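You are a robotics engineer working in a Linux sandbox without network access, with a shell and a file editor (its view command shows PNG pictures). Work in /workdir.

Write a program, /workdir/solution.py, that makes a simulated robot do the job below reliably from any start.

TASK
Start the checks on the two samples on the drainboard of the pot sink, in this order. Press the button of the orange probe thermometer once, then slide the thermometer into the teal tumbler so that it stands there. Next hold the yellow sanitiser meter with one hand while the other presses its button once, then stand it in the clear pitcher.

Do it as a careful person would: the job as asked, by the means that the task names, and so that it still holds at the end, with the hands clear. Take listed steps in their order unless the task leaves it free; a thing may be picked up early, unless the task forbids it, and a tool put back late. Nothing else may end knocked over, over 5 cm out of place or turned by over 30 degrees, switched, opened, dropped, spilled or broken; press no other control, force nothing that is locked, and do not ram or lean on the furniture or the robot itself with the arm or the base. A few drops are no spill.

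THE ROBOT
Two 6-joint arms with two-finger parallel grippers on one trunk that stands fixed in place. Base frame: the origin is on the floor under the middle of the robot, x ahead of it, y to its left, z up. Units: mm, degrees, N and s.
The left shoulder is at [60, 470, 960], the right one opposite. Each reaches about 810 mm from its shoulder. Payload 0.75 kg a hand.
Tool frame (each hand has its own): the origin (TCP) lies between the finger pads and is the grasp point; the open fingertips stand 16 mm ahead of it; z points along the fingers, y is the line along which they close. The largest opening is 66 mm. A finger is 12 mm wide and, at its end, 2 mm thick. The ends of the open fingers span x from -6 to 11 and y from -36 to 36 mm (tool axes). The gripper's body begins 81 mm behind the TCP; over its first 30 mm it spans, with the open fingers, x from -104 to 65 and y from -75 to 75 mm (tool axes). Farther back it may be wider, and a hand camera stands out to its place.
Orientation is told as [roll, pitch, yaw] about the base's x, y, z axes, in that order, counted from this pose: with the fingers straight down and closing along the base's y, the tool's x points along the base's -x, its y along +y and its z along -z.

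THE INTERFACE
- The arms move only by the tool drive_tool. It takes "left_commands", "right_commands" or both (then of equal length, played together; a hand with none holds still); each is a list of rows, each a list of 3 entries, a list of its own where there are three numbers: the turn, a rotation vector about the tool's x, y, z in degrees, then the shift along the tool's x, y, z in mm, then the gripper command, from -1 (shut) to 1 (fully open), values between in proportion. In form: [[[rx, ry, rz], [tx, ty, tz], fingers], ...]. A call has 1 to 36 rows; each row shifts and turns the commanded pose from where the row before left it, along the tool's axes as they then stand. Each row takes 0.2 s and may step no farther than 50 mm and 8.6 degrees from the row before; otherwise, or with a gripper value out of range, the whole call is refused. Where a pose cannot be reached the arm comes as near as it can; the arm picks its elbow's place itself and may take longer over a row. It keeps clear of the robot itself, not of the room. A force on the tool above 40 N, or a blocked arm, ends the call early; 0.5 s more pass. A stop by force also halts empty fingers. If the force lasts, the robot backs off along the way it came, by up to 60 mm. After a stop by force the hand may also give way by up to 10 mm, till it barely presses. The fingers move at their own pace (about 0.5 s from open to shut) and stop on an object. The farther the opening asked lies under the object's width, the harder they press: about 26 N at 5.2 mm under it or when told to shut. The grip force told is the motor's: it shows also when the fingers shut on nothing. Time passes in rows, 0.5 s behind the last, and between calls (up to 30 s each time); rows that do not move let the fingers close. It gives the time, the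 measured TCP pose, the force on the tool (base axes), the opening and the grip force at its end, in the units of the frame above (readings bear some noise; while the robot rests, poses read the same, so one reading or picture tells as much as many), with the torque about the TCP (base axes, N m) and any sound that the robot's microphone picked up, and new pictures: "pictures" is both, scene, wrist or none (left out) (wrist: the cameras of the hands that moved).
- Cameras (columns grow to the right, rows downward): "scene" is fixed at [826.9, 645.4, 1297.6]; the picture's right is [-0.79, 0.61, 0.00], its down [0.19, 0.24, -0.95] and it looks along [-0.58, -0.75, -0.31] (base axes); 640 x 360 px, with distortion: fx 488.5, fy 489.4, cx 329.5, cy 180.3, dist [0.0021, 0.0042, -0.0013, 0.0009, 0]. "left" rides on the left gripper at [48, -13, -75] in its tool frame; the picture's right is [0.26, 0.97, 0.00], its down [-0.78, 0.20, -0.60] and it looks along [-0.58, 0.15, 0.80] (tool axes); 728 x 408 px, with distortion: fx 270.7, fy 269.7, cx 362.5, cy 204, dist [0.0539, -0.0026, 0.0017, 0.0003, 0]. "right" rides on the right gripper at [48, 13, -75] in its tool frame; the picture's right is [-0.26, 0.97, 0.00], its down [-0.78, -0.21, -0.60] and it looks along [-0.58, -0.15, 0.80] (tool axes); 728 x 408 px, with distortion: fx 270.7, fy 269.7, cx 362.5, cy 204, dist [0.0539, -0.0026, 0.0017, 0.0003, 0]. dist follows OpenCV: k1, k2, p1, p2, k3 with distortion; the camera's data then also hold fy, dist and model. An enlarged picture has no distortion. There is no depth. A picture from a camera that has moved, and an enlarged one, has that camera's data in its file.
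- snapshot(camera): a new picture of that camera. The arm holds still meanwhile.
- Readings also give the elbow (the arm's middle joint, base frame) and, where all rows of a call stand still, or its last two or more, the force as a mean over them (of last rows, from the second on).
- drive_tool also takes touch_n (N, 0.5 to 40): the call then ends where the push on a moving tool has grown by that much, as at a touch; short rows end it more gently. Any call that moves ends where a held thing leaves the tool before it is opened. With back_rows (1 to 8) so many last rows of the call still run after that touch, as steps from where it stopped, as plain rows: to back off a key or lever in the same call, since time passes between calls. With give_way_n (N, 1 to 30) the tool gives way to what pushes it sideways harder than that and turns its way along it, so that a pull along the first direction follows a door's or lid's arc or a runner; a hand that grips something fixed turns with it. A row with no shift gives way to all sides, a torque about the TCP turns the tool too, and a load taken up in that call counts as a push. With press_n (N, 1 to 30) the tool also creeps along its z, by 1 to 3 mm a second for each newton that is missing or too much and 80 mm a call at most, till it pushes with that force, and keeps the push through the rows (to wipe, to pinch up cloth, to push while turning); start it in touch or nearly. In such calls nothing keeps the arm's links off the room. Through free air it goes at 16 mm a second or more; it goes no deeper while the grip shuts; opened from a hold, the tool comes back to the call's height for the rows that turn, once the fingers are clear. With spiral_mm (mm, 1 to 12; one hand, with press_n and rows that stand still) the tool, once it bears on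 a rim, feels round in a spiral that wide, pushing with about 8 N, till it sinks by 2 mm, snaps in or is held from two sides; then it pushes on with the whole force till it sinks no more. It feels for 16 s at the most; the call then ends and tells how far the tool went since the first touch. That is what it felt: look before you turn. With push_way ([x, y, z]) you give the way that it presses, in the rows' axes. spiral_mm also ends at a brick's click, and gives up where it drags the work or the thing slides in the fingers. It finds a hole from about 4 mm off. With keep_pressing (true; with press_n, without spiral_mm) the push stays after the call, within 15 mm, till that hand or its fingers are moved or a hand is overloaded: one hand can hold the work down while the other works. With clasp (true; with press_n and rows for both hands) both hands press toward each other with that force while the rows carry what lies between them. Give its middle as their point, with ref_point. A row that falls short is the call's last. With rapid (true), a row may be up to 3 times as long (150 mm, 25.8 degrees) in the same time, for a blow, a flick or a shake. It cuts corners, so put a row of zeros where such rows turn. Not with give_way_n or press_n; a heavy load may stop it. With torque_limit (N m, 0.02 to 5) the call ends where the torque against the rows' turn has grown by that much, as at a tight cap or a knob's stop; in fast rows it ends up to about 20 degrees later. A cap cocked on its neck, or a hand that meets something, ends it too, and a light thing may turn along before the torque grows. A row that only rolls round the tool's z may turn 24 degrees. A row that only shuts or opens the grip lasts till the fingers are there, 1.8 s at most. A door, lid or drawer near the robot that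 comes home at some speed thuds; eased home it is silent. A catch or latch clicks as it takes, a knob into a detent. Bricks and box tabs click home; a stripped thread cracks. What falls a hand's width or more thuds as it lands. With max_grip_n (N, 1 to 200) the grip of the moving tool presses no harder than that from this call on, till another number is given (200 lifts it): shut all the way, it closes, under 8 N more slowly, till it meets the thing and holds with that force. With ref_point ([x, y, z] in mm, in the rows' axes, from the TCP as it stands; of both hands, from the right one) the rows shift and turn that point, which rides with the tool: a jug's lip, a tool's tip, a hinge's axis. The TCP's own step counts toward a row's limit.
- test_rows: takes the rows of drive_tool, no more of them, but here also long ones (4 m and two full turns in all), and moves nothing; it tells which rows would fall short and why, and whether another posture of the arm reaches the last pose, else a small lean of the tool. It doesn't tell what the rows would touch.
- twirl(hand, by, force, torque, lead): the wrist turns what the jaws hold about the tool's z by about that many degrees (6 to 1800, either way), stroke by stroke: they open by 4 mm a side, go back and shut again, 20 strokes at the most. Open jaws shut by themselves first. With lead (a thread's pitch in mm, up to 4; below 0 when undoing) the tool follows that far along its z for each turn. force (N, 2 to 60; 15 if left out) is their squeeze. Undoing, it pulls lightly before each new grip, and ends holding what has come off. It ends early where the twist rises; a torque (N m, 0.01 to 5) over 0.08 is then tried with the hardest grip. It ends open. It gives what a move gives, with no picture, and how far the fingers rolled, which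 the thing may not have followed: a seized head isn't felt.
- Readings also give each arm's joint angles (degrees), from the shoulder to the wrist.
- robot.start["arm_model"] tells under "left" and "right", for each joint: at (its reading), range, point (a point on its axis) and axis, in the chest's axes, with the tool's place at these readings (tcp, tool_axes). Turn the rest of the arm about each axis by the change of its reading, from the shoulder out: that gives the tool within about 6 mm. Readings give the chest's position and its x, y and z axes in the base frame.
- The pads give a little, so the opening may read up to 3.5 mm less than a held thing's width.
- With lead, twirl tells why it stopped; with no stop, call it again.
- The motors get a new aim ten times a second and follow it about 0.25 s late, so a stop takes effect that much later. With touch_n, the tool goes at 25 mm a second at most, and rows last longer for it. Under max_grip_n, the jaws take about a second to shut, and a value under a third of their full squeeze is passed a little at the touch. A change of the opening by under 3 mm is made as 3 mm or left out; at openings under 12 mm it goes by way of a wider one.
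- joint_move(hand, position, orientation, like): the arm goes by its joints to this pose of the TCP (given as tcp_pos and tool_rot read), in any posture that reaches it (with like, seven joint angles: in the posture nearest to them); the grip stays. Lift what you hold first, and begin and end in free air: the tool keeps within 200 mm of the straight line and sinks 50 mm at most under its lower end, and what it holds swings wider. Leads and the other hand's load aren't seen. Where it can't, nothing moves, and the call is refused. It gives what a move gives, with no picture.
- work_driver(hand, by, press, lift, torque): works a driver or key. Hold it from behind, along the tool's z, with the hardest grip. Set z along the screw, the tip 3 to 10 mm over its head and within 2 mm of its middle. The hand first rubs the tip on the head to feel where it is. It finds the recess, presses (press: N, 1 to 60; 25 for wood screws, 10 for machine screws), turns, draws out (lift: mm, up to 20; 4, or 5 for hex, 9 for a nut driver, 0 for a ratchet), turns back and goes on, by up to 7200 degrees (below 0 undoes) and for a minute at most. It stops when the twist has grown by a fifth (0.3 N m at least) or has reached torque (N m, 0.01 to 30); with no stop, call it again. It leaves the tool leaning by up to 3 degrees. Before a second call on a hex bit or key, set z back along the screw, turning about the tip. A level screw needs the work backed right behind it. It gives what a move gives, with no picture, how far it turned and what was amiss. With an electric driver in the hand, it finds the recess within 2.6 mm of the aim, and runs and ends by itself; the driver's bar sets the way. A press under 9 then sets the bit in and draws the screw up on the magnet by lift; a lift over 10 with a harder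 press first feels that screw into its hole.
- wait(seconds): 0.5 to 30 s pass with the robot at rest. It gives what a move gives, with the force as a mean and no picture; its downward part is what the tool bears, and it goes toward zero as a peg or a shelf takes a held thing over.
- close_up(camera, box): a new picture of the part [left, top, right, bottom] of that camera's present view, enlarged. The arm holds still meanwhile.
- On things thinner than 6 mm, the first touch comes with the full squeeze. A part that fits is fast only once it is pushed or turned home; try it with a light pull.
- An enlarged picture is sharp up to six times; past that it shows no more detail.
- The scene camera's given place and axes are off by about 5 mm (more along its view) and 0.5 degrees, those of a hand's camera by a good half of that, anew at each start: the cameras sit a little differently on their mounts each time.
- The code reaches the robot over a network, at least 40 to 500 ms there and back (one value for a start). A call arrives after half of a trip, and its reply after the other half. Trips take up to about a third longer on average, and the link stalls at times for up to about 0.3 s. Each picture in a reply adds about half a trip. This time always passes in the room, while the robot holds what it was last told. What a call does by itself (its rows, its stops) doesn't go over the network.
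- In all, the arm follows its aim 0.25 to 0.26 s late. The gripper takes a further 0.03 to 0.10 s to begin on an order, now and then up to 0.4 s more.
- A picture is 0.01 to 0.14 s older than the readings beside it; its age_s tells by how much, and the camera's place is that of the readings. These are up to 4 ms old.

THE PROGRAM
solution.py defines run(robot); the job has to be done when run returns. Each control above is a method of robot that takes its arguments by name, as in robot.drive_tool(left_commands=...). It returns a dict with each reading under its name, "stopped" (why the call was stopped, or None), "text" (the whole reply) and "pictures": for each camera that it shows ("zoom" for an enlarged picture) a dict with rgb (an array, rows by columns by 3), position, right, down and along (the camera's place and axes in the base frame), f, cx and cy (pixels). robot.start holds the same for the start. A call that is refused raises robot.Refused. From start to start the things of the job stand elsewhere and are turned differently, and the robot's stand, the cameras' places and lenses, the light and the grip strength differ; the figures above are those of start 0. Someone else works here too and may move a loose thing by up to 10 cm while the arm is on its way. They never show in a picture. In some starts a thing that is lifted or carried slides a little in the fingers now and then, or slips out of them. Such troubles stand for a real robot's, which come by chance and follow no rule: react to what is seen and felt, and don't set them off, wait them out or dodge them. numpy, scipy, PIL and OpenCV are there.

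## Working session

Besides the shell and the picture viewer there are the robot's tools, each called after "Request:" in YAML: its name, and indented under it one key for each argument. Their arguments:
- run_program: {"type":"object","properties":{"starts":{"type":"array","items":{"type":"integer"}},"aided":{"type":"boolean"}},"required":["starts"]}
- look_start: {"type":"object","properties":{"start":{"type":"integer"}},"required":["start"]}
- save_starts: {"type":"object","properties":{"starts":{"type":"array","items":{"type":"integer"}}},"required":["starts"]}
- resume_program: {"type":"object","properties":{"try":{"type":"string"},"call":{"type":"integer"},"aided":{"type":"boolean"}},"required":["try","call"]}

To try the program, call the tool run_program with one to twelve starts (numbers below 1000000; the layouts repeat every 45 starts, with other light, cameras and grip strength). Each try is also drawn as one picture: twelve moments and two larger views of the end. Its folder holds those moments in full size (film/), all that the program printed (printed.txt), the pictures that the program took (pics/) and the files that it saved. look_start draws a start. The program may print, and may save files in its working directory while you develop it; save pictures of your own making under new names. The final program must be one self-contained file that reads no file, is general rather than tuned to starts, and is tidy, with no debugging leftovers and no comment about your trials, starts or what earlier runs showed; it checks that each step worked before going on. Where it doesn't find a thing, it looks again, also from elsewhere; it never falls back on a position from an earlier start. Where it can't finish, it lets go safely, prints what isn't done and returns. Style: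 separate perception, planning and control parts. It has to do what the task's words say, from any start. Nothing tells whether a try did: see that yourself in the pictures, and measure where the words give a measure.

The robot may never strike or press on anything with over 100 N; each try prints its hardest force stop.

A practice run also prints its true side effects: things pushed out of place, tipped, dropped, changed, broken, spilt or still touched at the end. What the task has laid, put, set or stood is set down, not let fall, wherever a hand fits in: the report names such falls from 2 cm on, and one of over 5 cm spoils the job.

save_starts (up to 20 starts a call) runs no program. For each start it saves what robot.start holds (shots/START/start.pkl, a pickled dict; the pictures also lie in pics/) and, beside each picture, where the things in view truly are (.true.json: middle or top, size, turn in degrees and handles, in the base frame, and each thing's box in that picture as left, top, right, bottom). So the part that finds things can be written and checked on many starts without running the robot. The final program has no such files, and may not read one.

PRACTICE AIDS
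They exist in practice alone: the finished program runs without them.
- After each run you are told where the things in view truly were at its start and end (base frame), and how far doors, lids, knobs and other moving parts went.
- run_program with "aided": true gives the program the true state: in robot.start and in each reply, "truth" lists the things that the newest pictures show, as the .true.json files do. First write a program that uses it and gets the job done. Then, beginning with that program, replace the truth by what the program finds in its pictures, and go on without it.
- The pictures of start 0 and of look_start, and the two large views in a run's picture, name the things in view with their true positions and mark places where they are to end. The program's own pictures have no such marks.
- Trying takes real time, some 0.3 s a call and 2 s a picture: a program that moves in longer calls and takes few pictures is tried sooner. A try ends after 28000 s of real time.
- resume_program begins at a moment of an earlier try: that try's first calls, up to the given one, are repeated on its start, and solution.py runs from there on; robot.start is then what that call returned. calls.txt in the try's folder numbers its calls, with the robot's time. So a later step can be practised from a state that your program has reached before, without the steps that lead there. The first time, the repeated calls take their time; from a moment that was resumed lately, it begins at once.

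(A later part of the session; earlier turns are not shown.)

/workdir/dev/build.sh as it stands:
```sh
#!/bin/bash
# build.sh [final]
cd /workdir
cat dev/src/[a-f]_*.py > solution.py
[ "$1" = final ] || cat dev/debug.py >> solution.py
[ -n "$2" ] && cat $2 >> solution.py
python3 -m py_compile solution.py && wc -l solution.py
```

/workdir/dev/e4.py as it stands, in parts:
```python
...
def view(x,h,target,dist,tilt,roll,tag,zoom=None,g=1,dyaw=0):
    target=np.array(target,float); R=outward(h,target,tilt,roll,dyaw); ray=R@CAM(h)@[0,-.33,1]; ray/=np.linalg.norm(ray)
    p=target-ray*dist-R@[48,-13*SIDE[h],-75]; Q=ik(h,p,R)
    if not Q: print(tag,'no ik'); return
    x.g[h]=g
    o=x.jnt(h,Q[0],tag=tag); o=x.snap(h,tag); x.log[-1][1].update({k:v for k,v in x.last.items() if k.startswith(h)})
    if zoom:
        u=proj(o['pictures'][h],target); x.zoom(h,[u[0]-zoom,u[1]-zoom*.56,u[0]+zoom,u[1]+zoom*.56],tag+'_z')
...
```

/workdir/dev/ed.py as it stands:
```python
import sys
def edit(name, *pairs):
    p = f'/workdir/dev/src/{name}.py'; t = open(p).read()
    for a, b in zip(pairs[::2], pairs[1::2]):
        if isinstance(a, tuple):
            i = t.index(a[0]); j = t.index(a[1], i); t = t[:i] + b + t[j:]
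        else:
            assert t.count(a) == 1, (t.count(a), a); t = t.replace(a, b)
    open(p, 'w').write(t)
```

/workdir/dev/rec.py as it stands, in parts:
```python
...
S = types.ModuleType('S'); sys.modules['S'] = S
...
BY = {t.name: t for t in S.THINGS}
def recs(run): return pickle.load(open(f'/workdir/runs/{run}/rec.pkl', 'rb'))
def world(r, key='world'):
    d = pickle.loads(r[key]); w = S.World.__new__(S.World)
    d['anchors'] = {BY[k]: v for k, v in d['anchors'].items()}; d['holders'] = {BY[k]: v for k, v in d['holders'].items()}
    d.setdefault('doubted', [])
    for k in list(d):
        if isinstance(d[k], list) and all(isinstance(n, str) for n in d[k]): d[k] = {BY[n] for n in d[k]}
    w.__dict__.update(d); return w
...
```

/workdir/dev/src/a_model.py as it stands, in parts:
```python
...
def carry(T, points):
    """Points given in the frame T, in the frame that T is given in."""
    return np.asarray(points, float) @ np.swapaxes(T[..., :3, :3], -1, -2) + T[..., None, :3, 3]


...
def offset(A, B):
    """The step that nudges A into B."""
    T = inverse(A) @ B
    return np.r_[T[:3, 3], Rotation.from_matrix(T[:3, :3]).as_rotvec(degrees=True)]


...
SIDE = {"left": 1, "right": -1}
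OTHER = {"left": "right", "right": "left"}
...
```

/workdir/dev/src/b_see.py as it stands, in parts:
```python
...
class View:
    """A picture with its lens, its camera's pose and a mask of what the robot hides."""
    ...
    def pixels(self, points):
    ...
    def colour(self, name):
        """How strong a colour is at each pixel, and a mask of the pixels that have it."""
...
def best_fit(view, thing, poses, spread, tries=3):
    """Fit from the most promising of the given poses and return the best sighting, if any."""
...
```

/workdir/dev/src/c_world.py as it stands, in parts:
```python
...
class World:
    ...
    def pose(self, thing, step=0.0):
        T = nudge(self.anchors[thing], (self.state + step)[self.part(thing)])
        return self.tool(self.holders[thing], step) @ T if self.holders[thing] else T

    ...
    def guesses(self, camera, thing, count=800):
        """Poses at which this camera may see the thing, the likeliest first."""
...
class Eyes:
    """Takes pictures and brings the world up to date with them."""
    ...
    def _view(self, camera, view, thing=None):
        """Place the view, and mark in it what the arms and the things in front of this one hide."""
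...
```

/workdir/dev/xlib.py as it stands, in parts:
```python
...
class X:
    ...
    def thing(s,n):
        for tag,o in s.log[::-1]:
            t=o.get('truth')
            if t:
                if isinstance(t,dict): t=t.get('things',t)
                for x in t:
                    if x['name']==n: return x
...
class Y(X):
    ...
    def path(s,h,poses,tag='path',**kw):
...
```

```bash
cd /workdir/dev && sed -n 260,420p src/b_see.py
```

```text
    """For each pose, the share of the model points that show the thing's colour; a hidden
    point counts half."""
    pixels = view.pixels(carry(poses, points))
    framed = ((pixels > 0) & (pixels < view.size - 1)).all(-1)
    member = view.sample(view.colour(thing.colour)[1], pixels) * framed
    return np.where((member == 0) & ~view.shows(pixels), 0.5, member).mean(-1)


def likeness(view, thing, poses, pixels):
    """A quick score for each pose: does the model explain these coloured pixels, and no more?"""
    if isinstance(thing, Vessel):
        (low_radius, low), (high_radius, high) = thing.coloured
        levels = np.linspace(low, high, 5)
        radii = np.linspace(low_radius, high_radius, 5)
        spots = np.array([view.on_level(pixels, BOARD_Z + z)[:, :2] for z in levels])
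        apart = length(spots - place(poses)[:, None, None, :2])
        explained = (apart < radii[:, None] + 3).any(1).mean(-1)
        points = np.concatenate([ring(0.8 * r, z, count=8) for r, z in zip(radii, levels)])
        return explained + coloured_at(view, thing, poses, points)
    back = inverse(poses)
    origin = place(back, place(view.pose))[:, None]
    rays = view.rays(pixels) @ np.swapaxes(back[:, :3, :3], 1, 2) + 1e-9
    ends = np.stack([(-BODY - origin) / rays, (BODY - origin) / rays])
    explained = (ends.min(0).max(-1) < ends.max(0).min(-1)).mean(-1)
    plain = [(x, y, 9) for x in (-52, -42, -8, 4, 16, 53) for y in (-11, 0, 11)]
    patches = [(DISPLAY_X + x, y, 12) for x in (-5, 5) for y in (-9, 9)] + [KEY_TOP, (35, 0, 17)] * 2
    patched = np.where(origin[:, 0, Z] > BODY[Z] + 5, 1 - coloured_at(view, thing, poses, patches), 0.4)
    return explained + coloured_at(view, thing, poses, plain) + 0.5 * patched


def coloured_pixels(view, thing, around, radius):
    """A sample of the clearly coloured pixels whose rays pass near a point."""
    strength, member = view.colour(thing.colour)
    pixels = np.argwhere(member)[:, ::-1]
    if len(pixels) < 20:
        return None
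    pixels = pixels[::len(pixels) // 3000 + 1]
    rays = view.rays(pixels)
    pixels = pixels[length(np.cross(rays / length(rays)[:, None], around - place(view.pose))) < radius]
    if len(pixels) < 20:
        return None
    values = strength[pixels[:, 1], pixels[:, 0]]
    pixels = pixels[values > 0.45 * np.percentile(values, 90)]
    return pixels[np.linspace(0, len(pixels) - 1, 90).astype(int)]


def best_fit(view, thing, poses, spread, tries=3):
    """Fit from the most promising of the given poses and return the best sighting, if any."""
    pixels = coloured_pixels(view, thing, place(poses).mean(0), 100)
    if pixels is None:
        return None
    scores, sightings = likeness(view, thing, poses, pixels), []
    probes = np.array([(-60, 0, 0), (60, 0, 0), (0, 0, 25)]) * isinstance(thing, Instrument)
    for _ in range(tries):
        start = poses[scores.argmax()]
        sightings.append(fit_pose(view, thing, start, spread))
        if sightings[-1] and sightings[-1].quality > 0.8:
            break
        scores[length(carry(poses, probes) - carry(start, probes)).max(-1) < 20] = -1
    return clearest(sightings, 0.3 if thing is PITCHER else 0.45)


def resting_poses(thing, point, rolls):
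    """Poses in which a thing may rest on the board near a point."""
    if isinstance(thing, Vessel):
        x, y = grid(range(-48, 49, 6), range(-48, 49, 6))
        return shift(point[X] + x, point[Y] + y, BOARD_Z)
    yaw, x, y = grid(range(0, 360, 10), range(-48, 49, 8), range(-16, 17, 8))
    frames = shift(point[X], point[Y], BOARD_Z) @ turn(Z, yaw) @ shift(x, y)
    return np.concatenate([frames @ thing.lying(roll) for roll in rolls])


def find_in_vessel(view, thing, vessel, T):
    """Search for an instrument that stands in the vessel at T."""
    facing, lean, roll = grid(range(0, 360, 15), range(8, 41, 8), range(0, 360, 45))
    poses = T @ thing.standing(facing, vessel.coloured[0][0] - 8, VESSEL_FLOOR, lean) @ turn(X, roll)
    return best_fit(view, thing, poses, FIT_SPREAD)


def find_on_board(view, thing, rolls=(0,)):
    """Search the whole picture for a thing that rests on the board, rolled by one of rolls."""
    count, _, stats, centres = cv2.connectedComponentsWithStats(view.colour(thing.colour)[1])
    height = np.mean([z for _, z in thing.coloured]) if isinstance(thing, Vessel) else 16
    spread = np.array([30, 30, 20, 5, 5, 20 if isinstance(thing, Instrument) else 1], float)
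    seeds, best = [], None
    for blob in 1 + np.argsort(-stats[1:, cv2.CC_STAT_AREA])[:12]:
        point = view.on_level(centres[blob], BOARD_Z + height)[0]
        area = stats[blob, cv2.CC_STAT_AREA] / view.scale(point) ** 2
        in_area = ((point[:2] > SEARCH_AREA[0]) & (point[:2] < SEARCH_AREA[1])).all()
        if not in_area or not 400 < area < 30000 or any(length(point - s) < 45 for s in seeds):
            continue
        seeds.append(point)
        found = best_fit(view, thing, resting_poses(thing, point, rolls), spread)
        best = clearest([best, found])
        if len(seeds) == 4 or (best and best.quality > 0.75):
            break
    return best


# --- Colourless things: the pitcher's handle, the tub and the board's rims ---

def tube_edge(view, lines, radius, contrast):
    """For each line of points, how clearly the picture grows darker at the outline on the left
    of a tube along it: from -1 to 1, and zero where the tube is hidden or seen end-on."""
    sight, along = lines - place(view.pose), np.gradient(lines, axis=-2)
    left = np.cross(along, sight) / (length(along) * length(sight))[..., None]
    weights = length(left)
    left /= weights[..., None] + 1e-9
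    pixels = view.pixels(lines + radius * left)
    step = view.pixels(lines + (radius + 2.5) * left) - pixels
    step *= np.maximum(1.5 / (length(step) + 1e-6), 1)[..., None]
    fall = view.sample(view.lightness, pixels - step) - view.sample(view.lightness, pixels + step)
    return (np.tanh(fall / contrast) * weights * view.shows(pixels) * (view.depth(lines) > 50)).mean(-1)


def light_tube(view, lines, radius):
    """How clearly a tube that is lighter than its background runs along each line, or near it."""
    slips = np.c_[tuple(grid((-2, 2), (-2, 2), (0,)))] @ view.pose[:3, :3].T
    return np.max([tube_edge(view, lines + slip, radius, 0.04)
                   + tube_edge(view, lines[..., ::-1, :] + slip, radius, 0.04) for slip in slips], 0) / 2


def handle_scores(view, T):
    """The evidence for each way that the handle of the pitcher at T may point."""
    return light_tube(view, carry(T @ turn(Z, HANDLE_YAWS), resample(HANDLE, 40)), HANDLE_RADIUS)


def find_tub(views, board, footprints):
    """The middle of the tub, from its rim, in the free part of the board's back half."""
    x, y = grid(range(460, 621, 5), np.arange(TUB_RADIUS - BOARD_WIDTH, -TUB_RADIUS, 5))
    frames = board @ shift(x, y)
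    frames = frames[cdist(place(frames), footprints).min(1) > TUB_RADIUS]
    rims = carry(frames, ring(TUB_RADIUS - 2, TUB_HEIGHT - 2, count=48))
    return place(frames[np.sum([light_tube(view, rims, 2.5) for view in views], 0).argmax()])


def find_board(views, footprints):
    """The board's frame, from the outer sides of its rims and the sink's edge, which enclose
    the footprints of the things on it."""

    def evidence(frames, start, end, radius):
        lines = carry(frames, resample([start, end], 40))
        return np.array([tube_edge(view, lines, radius, 0.15) for view in views])

    def fit(yaw):
        x, y, _ = carry(turn(Z, -yaw), footprints).T
        frames = turn(Z, yaw) @ shift(x.min() - np.arange(10, 200, 2), y.mean(), BOARD_Z)
        front = evidence(frames, (0, -280, RIM_HEIGHT), (0, 280, RIM_HEIGHT), RIM_RADIUS).sum(0)
        gaps = np.arange(4, max(BOARD_WIDTH + 20 - np.ptp(y), 40), 2)
        frames = frames[front.argmax()] @ shift(y=y.max() - y.mean() + gaps)
        sides = (evidence(frames, (20, 0, RIM_HEIGHT), (540, 0, RIM_HEIGHT), RIM_RADIUS)
                 + abs(evidence(frames, (80, -BOARD_WIDTH, 0), (480, -BOARD_WIDTH, 0), 0))).sum(0)
        return front.max() + sides.max(), frames[sides.argmax()]

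    rough = max(np.arange(-60.0, 61, 2), key=lambda yaw: fit(yaw)[0])
    return max((fit(rough + more) for more in np.arange(-1.5, 1.6, 0.5)), key=lambda found: found[0])[1]
```

```bash
cd /workdir/dev && cat > t60.py <<'E'
"""t60.py RUN N : hidden mask and fit for one recorded look"""
from rec import *
import cv2
ims=[]
for a in sys.argv[1:]:
    run,n=a.split(':'); n=int(n)
    r=[r for r in recs(run) if r['n']==n][-1]; w=world(r); th=BY[r['thing']]
    e=S.Eyes(None,w); v=e._view(r['cam'],S.View(r['pic'],np.eye(4)),th)
    g=w.guesses(r['cam'],th); s=S.best_fit(v,th,g,S.FIT_SPREAD)
    print(a, s and (s.quality, S.offset(w.pose(th),s.pose)))
    im=r['pic']['rgb'].copy(); im[v.hidden>0]=im[v.hidden>0]//2+np.array([0,0,100],np.uint8)
    ims.append(im)
cv2.imwrite('m.png',np.hstack(ims)[...,::-1])
E
python3 t60.py 027_start21:108 027_start22:112
```

```text
027_start21:108 None
027_start22:112 None
```

View /workdir/dev/m.png

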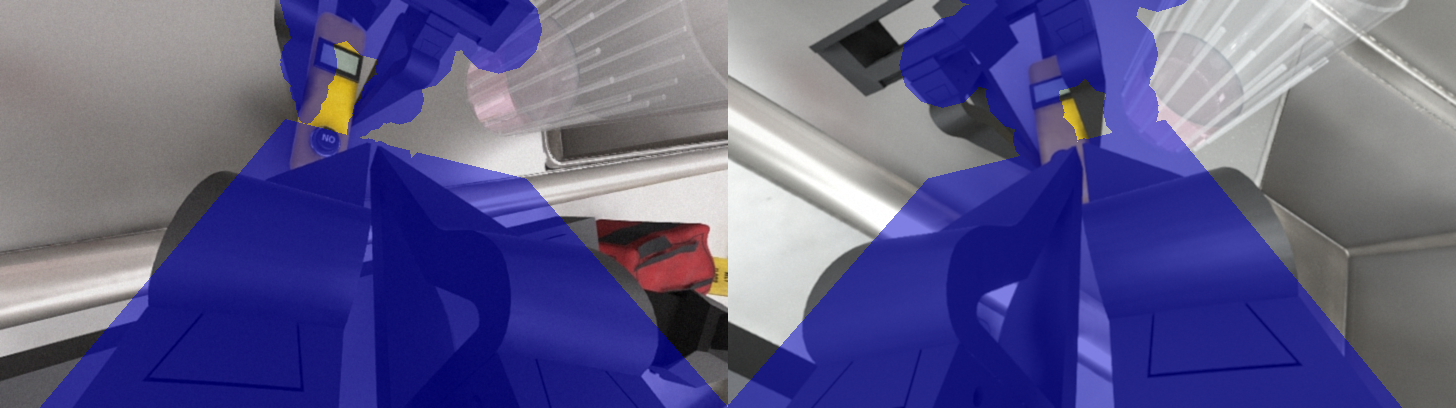

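```bash
cd /workdir/dev && cat > t61.py <<'E'
from rec import *
import cv2, os
ims=[]
for run in sorted(os.listdir('/workdir/runs')):
    if run[:3] < '021' or not os.path.exists(f'/workdir/runs/{run}/rec.pkl'): continue
    for r in recs(run):
        th=BY[r['thing']]
        if r['cam']=='scene' or not isinstance(th,S.Instrument): continue
        w=world(r)
        if th not in w.anchors or w.holders[th]==r['cam']: continue
        if r['found'] and not w.holders[th]: continue
        e=S.Eyes(None,w); v=e._view(r['cam'],S.View(r['pic'],np.eye(4)),th)
        g=w.guesses(r['cam'],th); s=S.best_fit(v,th,g,S.FIT_SPREAD)
        v.hidden[cv2.dilate(v.colour(th.colour)[1],np.ones((11,11),np.uint8))>0]=0
        s2=S.best_fit(v,th,g,S.FIT_SPREAD)
        print(run[:3],run[9:],r['n'],th.name[:5],'held' if w.holders[th] else 'free', s and round(s.quality,2), s2 and round(s2.quality,2), S.offset(s.pose,s2.pose) if s and s2 else '')
        if not s and s2:
            im=r['pic']['rgb'].copy()
            for sh in th.shapes: cv2.polylines(im,[cv2.convexHull(v.pixels(S.carry(s2.pose,sh.points)).clip(-3000,3000).astype(np.int32))],True,(0,255,0),1)
            ims.append(im)
if len(ims)%2: ims.append(ims[0]*0)
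if ims: cv2.imwrite('m.png',np.vstack([np.hstack(ims[i:i+2]) for i in range(0,min(len(ims),6),2)])[...,::-1])
E
python3 t61.py > t61.txt; wc -l t61.txt; grep None t61.txt | head -30; grep -v None t61.txt | awk '$6<0.8' | head -20; grep -v None t61.txt | awk '$6>=0.8' | head -12
```

```text
85 t61.txt
023 13 11 meter free None None 
023 25 12 meter free None None 
023 25 59 therm free None None 
025 11 11 meter free None None 
025 14 20 therm free None None 
025 15 11 meter free None None 
025 15 12 meter free None None 
025 15 136 meter free None None 
025 29 11 meter free None None 
025 29 97 meter free None None 
025 30 11 meter free None None 
025 6 12 meter free None None 
025 8 12 therm free None None 
025 8 12 meter free None None 
026 30 11 meter free None None 
027 20 12 meter free None None 
027 21 11 meter free None None 
027 21 108 meter held None 0.81 
027 22 112 meter held None None 
027 22 119 therm free None None 
027 23 11 meter free None None 
027 23 12 therm free None None 
027 23 12 meter free None None 
027 30 11 meter free None None 
025 7 92 meter held 0.78 0.78 [0. 0. 0. 0. 0. 0.]
025 7 95 meter held 0.78 0.78 [0. 0. 0. 0. 0. 0.]
027 21 121 meter held 0.79 0.77 [ 0.   0.1 -0.5  0.  -0.7 -0.1]
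027 22 125 meter held 0.78 0.82 [-5.2  0.5 -3.1 -0.   1.2 -0.2]
027 22 128 meter held 0.76 0.81 [-0.2  0.4 -0.3  0.3  0.1 -0.4]
027 31 82 meter held 0.79 0.79 [-0.1 -0.  -0.1 -0.  -0.   0.1]
027 31 85 meter held 0.74 0.79 [-0.8 -0.   1.   0.   1.4  0.1]
023 13 39 therm free 0.97 0.9 [-0.1  0.   0.  -0.1  0.6  0.2]
023 13 201 meter held 0.86 0.74 [-1.3  0.8 -1.2  0.6  0.6  0.7]
023 13 204 meter held 0.85 0.75 [-0.2  0.2 -0.4  0.7  0.2  0.3]
023 25 79 meter held 0.92 0.79 [-0.6  0.4 -1.4  0.3  0.8  0.2]
023 25 82 meter held 0.93 0.81 [ 0.4 -0.   0.2 -1.   0.4  0.2]
023 25 101 meter held 0.96 0.96 [ 0.1  0.  -0.1  0.1  0.1  0. ]
023 25 106 meter held 0.96 0.96 [ 0.1 -0.  -0.1  0.1  0.   0. ]
023 26 75 meter held 0.91 0.81 [-1.7  0.1 -3.4  2.3  1.3  0.5]
023 26 78 meter held 0.95 0.86 [-0.4  0.1 -0.8  1.5  0.3 -0. ]
023 26 99 meter held 0.96 0.96 [-0.  -0.   0.1  0.  -0.1  0. ]
023 26 101 meter held 0.98 0.98 [-0.  -0.   0.1 -0.1 -0.  -0. ]
023 3 17 therm free 0.88 0.88 [0. 0. 0. 0. 0. 0.]
```

```bash
cd /workdir/dev && cat src/d_plan.py
```

```text
# ======================================================================================
# Planning
# ======================================================================================

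# Outside the easy range friction grows or the wrist nears its straight position.
JOINT_RANGE = np.array([(-50, 125), (-80, 65), (42, 145), (-158, 158), (15, 115), (-164, 164)]).T
EASY_RANGE = np.array([(-30, 110), (-60, 50), (62, 130), (-120, 120), (32, 100), (-140, 140)]).T
JOINT_WEIGHTS = np.array([1, 1, 1, 0.5, 0.5, 0.5])
RISE = (0, -11, 5, 0, 0, 0)
TRAVEL_ROOM = 12.0
RANDOM = np.random.default_rng(0)
CLOSE, OVER_KEY, LIFT, WITHDRAW = 35.0, 12.0, 40.0, 70.0
GRASP_OPENING, PRESS_OPENING = 54.0, 2.0

# The poses of a way to an instrument: well off, just short of it, in contact, and raised.
OFF, NEAR, AT, RAISED = range(4)


class Trouble(Exception):
    """A step could not be planned or did not go as planned. blamed is the hand, if any, whose
    present pose is better not tried again."""

    def __init__(self, message, blamed=None):
        super().__init__(message)
        self.blamed = blamed


def feasible(plan, what, blamed=None):
    """The poses of a plan, which is a cost and poses, if it can be carried out."""
    cost, poses = plan
    if not np.isfinite(cost):
        raise Trouble(f"no way to {what}", blamed)
    return poses


def strain(q):
    """A cost for postures near the joints' limits; infinite beyond them."""
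    beyond = np.maximum((q - EASY_RANGE[0]) / (JOINT_RANGE[0] - EASY_RANGE[0]),
                        (q - EASY_RANGE[1]) / (JOINT_RANGE[1] - EASY_RANGE[1])).clip(0)
    return np.where((beyond <= 1).all(-1), (beyond ** 2).sum(-1), np.inf)


def tightness(room):
    """A cost for narrow gaps; the obstacles' margins may be used up, but at a high price."""
    return np.where(room > -6, 2 * (1 - room / 18).clip(0) ** 2 - 0.7 * room.clip(None, 0), np.inf)


def cheapest(costs, count):
    """The indices of so many lowest finite costs, in order."""
    return np.argsort(costs)[:min(count, np.isfinite(costs).sum())]


def ball_gaps(points, balls):
    """The distance from each point to the nearest of the balls."""
    gaps = cdist(points.reshape(-1, 3), balls[:, :3]) - balls[:, 3]
    return gaps.min(1, initial=np.inf).reshape(points.shape[:-1])


def placed(T, balls, margin=0.0):
    return np.c_[carry(T, balls[:, :3]), balls[:, 3] + margin]


def load_balls(thing, grasp):
    return placed(inverse(grasp), thing.balls)


def partner_margins(count):
    return np.where(np.arange(count) < FINGER_BALL_COUNT, 0, 15)


def lookouts(hand):
    """High poses from which a hand's camera overlooks the board. The first is the hand's home."""
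    places = ((290, 350, -55), (300, 120, -20), (420, 330, -90), (300, 330, 0))
    return [shift(x, y * SIDE[hand], 1210) @ turn(Z, yaw * SIDE[hand]) @ turn(Y, 155) for x, y, yaw in places]


class Space:
    """The room that one arm has. Each obstacle is grown by the least gap to be kept from it."""

    def __init__(self, world, hand, skip=None, partner=None):
        """partner: the other arm's joint angles, if that arm is to count as an obstacle."""
        self.world, self.hand = world, hand
        self.cylinders = [(0, 0, 70, 3000), (*world.tub[:2], TUB_RADIUS + 12, BOARD_Z + TUB_HEIGHT + 6)]
        self.balls, self.doubtful = np.array([(*shoulder(OTHER[hand]), 100)]), np.zeros((0, 4))
        for thing in world.anchors.keys() - {world.load(hand), skip}:
            T = world.pose(thing)
            if isinstance(thing, Vessel):
                self.cylinders.append((T[X, 3], T[Y, 3], thing.radius + 8, T[Z, 3] + thing.height + 6))
            else:
                self.add(placed(T, thing.balls, 3 if thing in world.flat else 14))
        if PITCHER in world.anchors:
            self.add(self._handle(0.05))
            self.doubtful = self._handle(0.3)
        if partner is not None:
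            centres, radii = arm_balls(OTHER[hand], partner, world.openings[OTHER[hand]])
            self.add(np.c_[centres, radii + partner_margins(len(radii))])

    def _handle(self, lead):
        frames = self.world.pose(PITCHER) @ turn(Z, self.world.handle_yaws(lead))
        points = carry(frames, np.r_[HANDLE[1:-1], [SPOUT]]).reshape(-1, 3)
        return np.c_[points, np.full(len(points), HANDLE_RADIUS + 9)]

    def add(self, balls):
        self.balls = np.r_[self.balls, balls]

    def _gaps(self, points, radii, low):
        """The gap round each ball. For low balls the board's level top does not count, and a
        doubtful obstacle never blocks."""
        x, y, z = np.moveaxis(carry(inverse(self.world.board), points), -1, 0)
        aside = np.where((x > 0) & (y < 0), np.minimum(x, -y), np.hypot(x.clip(None, 0), y.clip(0)))
        gaps = [np.where(low, np.inf, z - 8), np.hypot(aside, (z - RIM_HEIGHT).clip(0)) - RIM_RADIUS - 2,
                ball_gaps(points, self.balls), np.maximum(ball_gaps(points, self.doubtful), radii)]
        for cx, cy, radius, top in self.cylinders:
            out, up = length(points[..., :2] - (cx, cy)) - radius, points[..., Z] - top
            gaps.append(np.hypot(out.clip(0), up.clip(0)) + np.maximum(out, up).clip(None, 0))
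        return np.min(gaps, 0) - radii

    def gaps(self, q, opening, load=None, working=True):
        """The gaps round the balls of the arm and of its load (given in the tool frame). At
        work, the fingers and the load may come down to the board."""
        centres, radii = arm_balls(self.hand, q, opening)
        gaps = self._gaps(centres, radii, working & (np.arange(len(radii)) < FINGER_BALL_COUNT))
        if load is None:
            return gaps
        carried = carry(tool_pose(self.hand, q), load[:, :3])
        return np.concatenate([gaps, self._gaps(carried, load[:, 3], working)], -1)

    def reach(self, tools):
        """Joint angles and strain for sequences of tool poses that the arm is to pass through."""
        q = self.world.solve(self.hand, tools)
        smooth = (abs(np.diff(q, axis=-2)) < 50).all((-1, -2))
        return q, np.where(smooth, strain(q).max(-1), np.inf)

    def effort(self, tools):
        """A cost for the way from the arm's present posture to each tool pose."""
        moves = self.world.solve(self.hand, tools) - self.world.angles(self.hand)
        return np.nan_to_num(length(moves * JOINT_WEIGHTS) / 120)

    def costs(self, tools, openings, load=None):
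        """The cost of each sequence of tool poses, with one opening for all poses or for each."""
        q, costs = self.reach(tools)
        able = np.isfinite(costs)
        if able.any():
            gaps = [self.gaps(q[able, k], opening, load).min(-1)
                    for k, opening in enumerate(np.broadcast_to(openings, q.shape[1]))]
            costs[able] += tightness(np.min(gaps, 0))
        return costs

    def best(self, tools, preferences, openings, load=None):
        """The cost and index of the best sequence; obstacles are checked only as far as needed."""
        bounds = self.reach(tools)[1] + preferences
        order, best = np.argsort(bounds), (np.inf, 0)
        for batch in np.split(order, range(32, len(order), 32)):
            if not bounds[batch[0]] < best[0]:
                break
            costs = self.costs(tools[batch], openings, load) + preferences[batch]
            best = min(best, (costs.min(), batch[costs.argmin()]))
        return best


def plan_travel(world, hand, goal):
    """Joint angles to pass through on a free way to the goal angles. If it can be done, a held
    instrument stays over the board."""
    space, thing = Space(world, hand, partner=world.angles(OTHER[hand])), world.load(hand)
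    load = load_balls(thing, world.grasp(thing)) if thing else None
    ends = np.array([world.angles(hand), goal])

    def gaps(q):
        return space.gaps(q, world.openings[hand], load, working=False)

    def gaps_over_board(q):
        return np.c_[gaps(q), world.inset(place(tool_pose(hand, q) @ inverse(world.grasp(thing)))) - 40]

    searches = [(gaps_over_board, 12), (gaps_over_board, 25)] if thing else [(gaps, 12)]
    searches += [(gaps, 25), (gaps, 45), (lambda q: gaps(q) + 10, 25)]
    for measure, scatter in searches:
        share = RANDOM.uniform(-0.5, 1.5, (400, 1)).clip(0, 1)
        scatters = scatter * np.where(share % 1 == 0, RANDOM.uniform(0.2, 1, share.shape), 1)
        nodes = ends[0] + share * (ends[1] - ends[0])
        nodes += scatters * (RANDOM.normal(size=nodes.shape) * (0.8, 0.6, 0.8, 1, 1, 1) + (0, -1, 0, 0, 0, 0))
        route = free_route(ends, nodes[np.isfinite(strain(nodes))], measure)
        if route is not None:
            return route
    raise Trouble(f"no free way for the {hand} hand", hand)


def free_route(ends, nodes, gaps):
    """The shortest route between two postures over the given ones, or None. Near its ends the
    gaps may be as narrow as they are there."""
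    end_gaps = gaps(ends)

    def spare(q):
        needed = (end_gaps - 2 + 0.3 * cdist(q, ends)[..., None]).min(1)
        return (gaps(q) - np.minimum(needed, TRAVEL_ROOM)).min(-1)

    def free(a, b):
        return spare(np.linspace(a, b, int(abs(b - a).max() / 2) + 2)).min() >= 0

    nodes = np.r_[ends, nodes[spare(nodes) > 5][:120]]
    steps, checked = cdist(nodes * JOINT_WEIGHTS, nodes * JOINT_WEIGHTS) + 10, set()
    for _ in range(300):
        before = dijkstra(steps, indices=1, return_predecessors=True)[1]
        if before[0] < 0:
            break
        route = [0]
        while route[-1] != 1:
            route.append(before[route[-1]])
        for a, b in zip(route, route[1:]):
            if (a, b) not in checked and not free(nodes[a], nodes[b]):
                steps[a, b] = steps[b, a] = np.inf
                break
            checked.add((a, b))
        else:
            return nodes[route[1:]]
    return None


# --- Ways to touch an instrument ---

@dataclass
class Contacts:
    """Ways for a hand to come at an instrument, in its frame, with their costs for each hand
    and the fingers' opening at each of their poses."""
    ways: np.ndarray
    costs: dict
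    openings: tuple


def ways_to(tools, up=UP, over=0.0, lift=LIFT):
    """The ways to these tool poses. They come in along the fingers, raised by over."""
    return np.stack([pose(origin=(over + 40) * up) @ tools @ shift(z=-45),
                     pose(origin=over * up) @ tools @ shift(z=-CLOSE),
                     tools, pose(origin=lift * up) @ tools], -3)


def touches(point):
    """Ways for the shut fingers to come down on a point of the face, with their lowest corner."""
    tilt, lean, spin = grid((0, 15, 30, 43, 55), range(0, 360, 15), range(0, 360, 20))
    tilt, lean, spin = (a[(tilt > 0) | (lean == 0)] for a in (tilt, lean, spin))
    tools = turn(Z, lean) @ turn(Y, tilt) @ turn(Z, spin) @ turn(X, 180)
    lowest = FINGERTIP + np.tanh(-4 * tools[:, Z, :3]) * (4.5, 2.5, 0)
    ways = ways_to(shift(*point) @ tools @ pose(origin=-lowest), over=OVER_KEY, lift=OVER_KEY)
    return Contacts(ways, dict.fromkeys(SIDE, (tilt / 40) ** 2 + (tools[:, Z, Y] / 0.7) ** 4), (PRESS_OPENING,) * 4)


def slides():
    """Ways to bear on the middle of the face, clear of the button, to slide an instrument."""
    contacts = touches((-5, 0, BODY[Z] - 5))
    fingers = finger_balls(PRESS_OPENING)
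    gaps = length(carry(contacts.ways[:, AT], fingers[:, :3]) - KEY_TOP) - fingers[:, 3]
    costs = contacts.costs["left"] + tightness(gaps.min(-1) - 15) + 1
    return Contacts(contacts.ways, dict.fromkeys(SIDE, costs), contacts.openings)


def astride(tilt, flip, lean):
    """Tool poses whose fingertips stand astride the origin, across the x axis. A tilt above zero
    puts the hand toward +x, a lean to one side. Without a flip its camera looks toward -x."""
    return turn(X, lean) @ turn(Y, tilt) @ turn(Z, flip) @ turn(X, 180) @ shift(*np.negative(FINGERTIP))


def grasp_poses(along, tilt, flip, lean=0.0):
    """Grasps across an instrument's body, as deep as the board lets the fingertips go."""
    rise = 6 * abs(np.sin(np.radians(tilt))) + (GRASP_OPENING / 2 * abs(np.sin(np.radians(lean))) - 3).clip(0)
    return shift(along, 0, 4.5 - BODY[Z] + rise) @ astride(tilt, flip, lean)


def pinches(thing, T):
    """Ways to pinch the probe of an instrument that lies at T, to drag it by. The hand's camera
    looks toward its body, through fingers that narrow only at the end."""
    along, tilt, lean = grid((-110, -135, -160), range(-40, 41, 10), (0, -15, 15, -27, 27, -38, 38))
    tools = shift(along) @ turn(X, roll_toward(T[Z], 1) + lean) @ shift(z=-4) @ astride(tilt, 180, 0)
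    costs = ((along + 110) / 70) ** 2 + (tilt / 50) ** 2 + (lean / 28) ** 2 * thing.probe_radius / 2
    openings = np.repeat((GRASP_OPENING, 2 * thing.probe_radius + 17), 2)
    return Contacts(ways_to(tools, T[Z, :3], lift=0), dict.fromkeys(SIDE, costs), tuple(openings))


def insertions(thing, vessel):
    """Ways into a vessel, as the instrument's poses in the vessel's frame, and their costs.
    Each ends leaning close to the rim, toward the button's side or away from it."""
    facing, side, first_lean = grid(range(0, 360, 15), (-1, 1), (0, -15, -30, -45))
    share = np.linspace(0, 1, 5)
    last_lean = side * np.degrees(np.arctan2(sum(vessel.rest), vessel.height - VESSEL_FLOOR))
    lean = first_lean[:, None] + np.outer(last_lean - first_lean, share)
    heights = np.linspace(vessel.height + 30, VESSEL_FLOOR + 2, len(share))
    poses = thing.standing(facing[:, None], np.outer(side * vessel.rest[0], share), heights, lean)
    return poses, ((last_lean - first_lean) / 35) ** 2


def grasp_roll(grasp):
    """From which of its faces an instrument is held, as a turn about its x from the button's."""
    return roll_toward(-grasp[:3, Z])


class Planner:
    """Chooses hands, grasps and poses from what the world holds. All choices are made by cost;
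    an infinite one stands for what can't be done."""

    ALONG, TILT, FLIP = grid((-42, -25, -8, 10, 28, 44), range(-50, 51, 10), (0, 180))
    GRASPS = grasp_poses(ALONG, TILT, FLIP)
    GRASP_COSTS = ((ALONG + 5) / 50) ** 2 + (TILT / 45) ** 2
    PRESSES, SLIDES = touches(KEY_TOP), slides()

    def __init__(self, world, pictures):
        """Of the pictures, only the lenses are used."""
        self.world, self.pictures = world, pictures
        self.shunned = []

    def shun(self, hand):
        """Keep away from the hand's present pose in later choices."""
        self.shunned.append((hand, self.world.tool(hand)))

    def _dislike(self, hand, tools):
        costs = np.zeros(len(tools))
        for other, T in self.shunned:
            cosine = (np.einsum("nij,ij->n", tools[:, :3, :3], T[:3, :3]) - 1) / 2
            costs += 3 * (other == hand) * (cosine > 0.93) * (length(place(tools) - place(T)) < 110)
        return costs

    def _blindness(self, hand, contacts):
        """A cost for ways on which the hand's camera shows little of the instrument's body."""
        points, shares = np.c_[tuple(grid(range(-54, 55, 18), (-17, 17), (8,)))], []
        for stage in (OFF, NEAR):
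            view = View(self.pictures[hand], self.world.mounts[hand])
            view.hide_fingers(np.eye(4), contacts.openings[stage])
            shares.append(view.shows(view.pixels(carry(inverse(contacts.ways[:, stage]), points))).mean(-1))
        return 8 * (1 - np.min(shares, 0) / 0.6).clip(0) ** 2

    def _upper_face(self, thing):
        held = self.world.holders[thing]
        return grasp_roll(self.world.grasp(thing)) if held else roll_toward(self.world.pose(thing)[Z])

    # --- What a grasp is good for ---

    def insertion(self, thing, vessel, hand, grasp):
        """The cost of the best way into the vessel with this grasp, and its poses."""
        world, space = self.world, Space(self.world, hand, thing)
        poses, costs = insertions(thing, vessel)
        poses = poses @ turn(X, -grasp_roll(grasp))
        tools = world.pose(vessel) @ poses @ grasp
        costs = costs + self._dislike(hand, tools[:, 0])
        costs += tools[:, 0, Z, X] < 0  # The hand's camera sees the vessel only from the upper side.
        costs += (1 - world.inset(place(world.pose(vessel) @ poses[:, 0])) / 70).clip(0, 2) / 2
        if world.holders[thing] == hand:
            costs += space.effort(tools[:, 0]) / 2
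        tools = np.concatenate([tools, tools[:, -1:] @ shift(z=-WITHDRAW)], 1)
        cost, index = space.best(tools, costs, GRASP_OPENING)
        return cost, poses[index]

    def beside(self, contacts, holder, grasp):
        """The contacts for the free hand, with the cost of the room that this grasp leaves it."""
        free = OTHER[holder]
        gripper = np.r_[finger_balls(min(contacts.openings[AT], 2 * BODY[Y])), body_balls(free)]
        holding = np.r_[finger_balls(2 * BODY[Y]), body_balls(holder)]
        holding = placed(grasp, holding, partner_margins(len(holding)))
        gaps = ball_gaps(carry(contacts.ways[:, NEAR:AT + 1], gripper[:, :3]), holding) - gripper[:, 3]
        return Contacts(contacts.ways, {free: contacts.costs[free] + tightness(gaps.min((1, 2)))},
                        contacts.openings)

    def holding_cost(self, hand, grasp):
        """The cost of a grasp for holding an instrument while its button is pressed."""
        lever = place(grasp, FINGERTIP)[X] - KEY_TOP[X]
        return np.sort(self.beside(self.PRESSES, hand, grasp).costs[OTHER[hand]])[20] + (lever / 35) ** 2

    def prospects(self, thing, outlook):
        """What each grasp will cost each hand in the next step; outlook tells that for one.
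        Only the body's upper half will do, and no grasp that squeezes the button."""
        face = self._upper_face(thing)
        usable = (self.ALONG > -10) & ((face % 180 == 0) | (self.ALONG < KEY_TOP[X] - 20))
        return {hand: np.array([outlook(hand, grasp) if use else np.inf
                                for use, grasp in zip(usable, turn(X, face) @ self.GRASPS)]) for hand in SIDE}

    def least(self, prospects):
        return min((self.GRASP_COSTS + costs).min() for costs in prospects.values())

    def picks(self, thing, prospects, other_way=np.inf, behind=False):
        """Grasps on an instrument, from its upper face or from behind that. One that suits the
        next step badly is still good for taking it elsewhere, at the cost other_way. For a long
        reach the hand may lean a little."""
        index, lean = grid(range(len(self.GRASPS)), (0, -8, 8, -15, 15))
        index, face = index.astype(int), self._upper_face(thing) + 180 * behind
        ways = turn(X, face) @ ways_to(grasp_poses(self.ALONG[index], self.TILT[index], self.FLIP[index], lean))
        if self.world.stands(thing):
            ways[:, RAISED] = shift(PITCHER.height) @ ways[:, AT]
        costs = self.GRASP_COSTS[index] + (lean / 10) ** 2
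        costs[(face % 180 != 0) & (self.ALONG[index] > KEY_TOP[X] - 20)] = np.inf
        return Contacts(ways, {hand: costs + prospects[hand][index].clip(None, other_way) for hand in SIDE},
                        (GRASP_OPENING,) * 4)

    # --- Where to go ---

    def choose(self, thing, contacts):
        """The cost, hand and way of the best contact with the instrument where it now is."""
        world, best = self.world, (np.inf, None, None)
        holder, tools = world.holders[thing], world.pose(thing) @ contacts.ways
        for hand in sorted(contacts.costs.keys() - {holder}):
            space = Space(world, hand, thing, world.angles(holder) if holder else None)
            costs = (contacts.costs[hand] + self._blindness(hand, contacts) + self._dislike(hand, tools[:, NEAR])
                     + space.effort(tools[:, OFF]) / 4)
            cost, index = space.best(tools, costs, contacts.openings)
            if cost < best[0]:
                best = cost, hand, contacts.ways[index]
        return best

    def withdrawal(self, hand):
        """Tool poses that take the fingers back off a thing, as far as the way is free."""
        tools = self.world.tool(hand) @ shift(z=-np.arange(15, 61, 15))
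        free = np.isfinite(Space(self.world, hand).costs(tools[:, None], self.world.openings[hand]))
        return tools[np.logical_and.accumulate(free)]

    def _stage(self, thing, hand, poses, moves, opening, costs, contacts, kept=False):
        """Of the poses to which a hand can bring an instrument, each by a sequence of moves, the
        cost and index of the best for the contacts that follow. If kept, the hand stays on it
        meanwhile. Cheap tests thin the poses out for the dearer ones."""
        world, space = self.world, Space(self.world, hand, thing)
        few = {name: cheapest(way_costs, 60) for name, way_costs in contacts.costs.items()
               if np.isfinite(way_costs).any()}

        def roughly_ahead(name, chosen):
            follower, ways = Space(world, name, thing), contacts.ways[few[name]]
            way_costs = contacts.costs[name][few[name]]
            reach = follower.reach(poses[chosen, None, None] @ ways[:, (OFF, AT)])[1] + way_costs
            likeliest = np.argsort(reach)[:, :3].T
            return np.min([follower.costs(poses[chosen, None] @ ways[k][:, (OFF, AT)], contacts.openings[AT])
                           + way_costs[k] for k in likeliest], 0).clip(None, reach.min(1) + 2)

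        def ahead(name, index):
            follower = Space(world, name, thing, world.solve(hand, moves[index, -1]) if kept else None)
            return follower.best(poses[index] @ contacts.ways[few[name]], contacts.costs[name][few[name]],
                                 contacts.openings)[0]

        safe = world.inset(carry(poses, thing.footprint)).min(-1) > 35
        costs = (np.where(safe, costs, np.inf) + length(place(poses) - place(world.pose(thing))) / 300
                 + space.effort(moves[:, 0]) + self._dislike(hand, moves[:, -1]))
        chosen = cheapest(costs + space.reach(moves)[1], 2000)
        costs[chosen] += space.costs(moves[chosen], opening, load_balls(thing, inverse(poses[0]) @ moves[0, -1]))
        chosen = chosen[cheapest(costs[chosen], 900)]
        best = np.inf, 0
        if few and len(chosen):
            bounds = costs[chosen] + np.min([roughly_ahead(name, chosen) for name in few], 0)
            for k in cheapest(bounds, 100):
                if bounds[k] < best[0]:
                    best = min(best, (costs[chosen[k]] + min(ahead(name, chosen[k]) for name in few), chosen[k]))
        return best

    def _meeting(self, thing, poses, costs, contacts, leaving):
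        """The cost and tool pose of holding an instrument out for the other hand's contacts,
        with room to draw back by leaving. In the poses, z is the face that it is held from."""
        hand, grasp = self.world.holders[thing], self.world.grasp(thing)
        poses = poses @ turn(X, -grasp_roll(grasp))
        moves = (poses @ grasp)[:, None] @ shift(z=(-leaving, 0))
        contacts = self.beside(contacts, hand, grasp)
        cost, index = self._stage(thing, hand, poses, moves, 2 * BODY[Y], costs, contacts, kept=True)
        return cost, moves[index, -1]

    def meeting_to_press(self, thing):
        """For its press an instrument is held low over the board."""
        x, y, z, yaw, pitch, roll = grid((100, 160, 220), range(-500, -50, 55), (55, 95, 150),
                                         range(0, 360, 20), (-20, 0, 20), range(-90, 91, 30))
        poses = self.world.board @ shift(x, y, z) @ turn(Z, yaw) @ turn(Y, pitch) @ turn(X, roll)
        costs = z / 100 + (pitch / 40) ** 2 + (roll / 80) ** 2 + 2 * (z < 60) * (pitch != 0)
        return self._meeting(thing, poses, costs, self.PRESSES, 0)

    def meeting_to_give(self, thing, takeovers):
        """To hand an instrument over, the hands face each other in front of the trunk."""
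        x, y, z, yaw, roll, spin = grid((60, 110, 160), range(-500, -50, 55), (150, 210, 270, 330),
                                        range(-40, 41, 20), (60, 90, 120), range(0, 360, 30))
        places = place(self.world.board @ shift(x, y, z))
        side = SIDE[self.world.holders[thing]]
        poses = pose(origin=places) @ turn(Z, yaw) @ turn(X, -side * roll) @ turn(Z, spin)
        costs = z / 150 + (places[:, Y] / 150) ** 2 + (1 - poses[:, Z, X]) / 2
        return self._meeting(thing, poses, costs, takeovers, WITHDRAW)

    def laying(self, thing, contacts):
        """The cost and pose of laying a held instrument down for the contacts that follow."""
        hand, grasp = self.world.holders[thing], self.world.grasp(thing)
        x, y, yaw = grid(range(70, 311, 30), range(-550, -50, 30), range(0, 360, 15))
        poses = self.world.board @ shift(x, y) @ turn(Z, yaw) @ thing.lying(-grasp_roll(grasp))
        moves = ways_to(poses @ grasp)[:, (RAISED, OFF, NEAR, AT)]
        cost, index = self._stage(thing, hand, poses, moves, GRASP_OPENING, np.zeros(len(poses)), contacts)
        return cost + abs(grasp_roll(grasp)) / 20, poses[index]

    def dragging(self, thing, hand, hold, opening, contacts):
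        """The cost and poses of dragging an instrument for the contacts that follow. A hold on
        its probe can turn it as well."""
        T = self.world.pose(thing)
        pivot = pose(origin=place(T @ hold, FINGERTIP))
        turns = range(-90, 91, 15) if place(hold, FINGERTIP)[X] < -BODY[X] else (0,)
        x, y, yaw = (np.outer(a, np.linspace(0.25, 1, 5))
                     for a in grid(range(-150, 151, 25), range(-150, 151, 25), turns))
        paths = pivot @ shift(x, y) @ turn(Z, yaw) @ inverse(pivot) @ T
        moves = np.concatenate([paths[:, :-1] @ hold, ways_to(paths[:, -1] @ hold)[:, (OFF, AT)]], 1)
        cost, index = self._stage(thing, hand, paths[:, -1], moves, opening, abs(yaw[:, -1]) / 150, contacts)
        return cost, paths[index]

    def drag_holds(self, thing, picks, other_way):
        """The contacts by which to drag an instrument, if that is better than to pick it up as it lies."""
        best, least = None, self.choose(thing, picks)[0] - 1
        for holds in (pinches(thing, self.world.pose(thing)), self.SLIDES) * (thing in self.world.flat):
            cost, hand, way = self.choose(thing, holds)
            if cost + other_way < least:
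                cost += self.dragging(thing, hand, way[AT], holds.openings[AT], picks)[0]
                if cost < least:
                    best, least = holds, cost
        return best
```

```bash
cd /workdir/dev && python3 - <<'E'
from ed import edit
edit('b_see', '''    @cached_property
    def balanced(self):''', '''    def reveal(self, colour):
        """Take what has this colour, and its edges, out of the mask."""
        self.hidden[cv2.dilate(self.colour(colour)[1], np.ones((11, 11), np.uint8)) > 0] = 0

    @cached_property
    def balanced(self):''')
edit('c_world', '''            sighting = best_fit(view, thing, world.guesses(camera, thing), spread)
''', '''            guesses = world.guesses(camera, thing)
            sighting = best_fit(view, thing, guesses, spread)
            if not sighting and camera in SIDE and world.holders[thing] == OTHER[camera]:
                view.reveal(thing.colour)
                sighting = best_fit(view, thing, guesses, spread)
''')
E
./build.sh
```

```text
2078 solution.py
```

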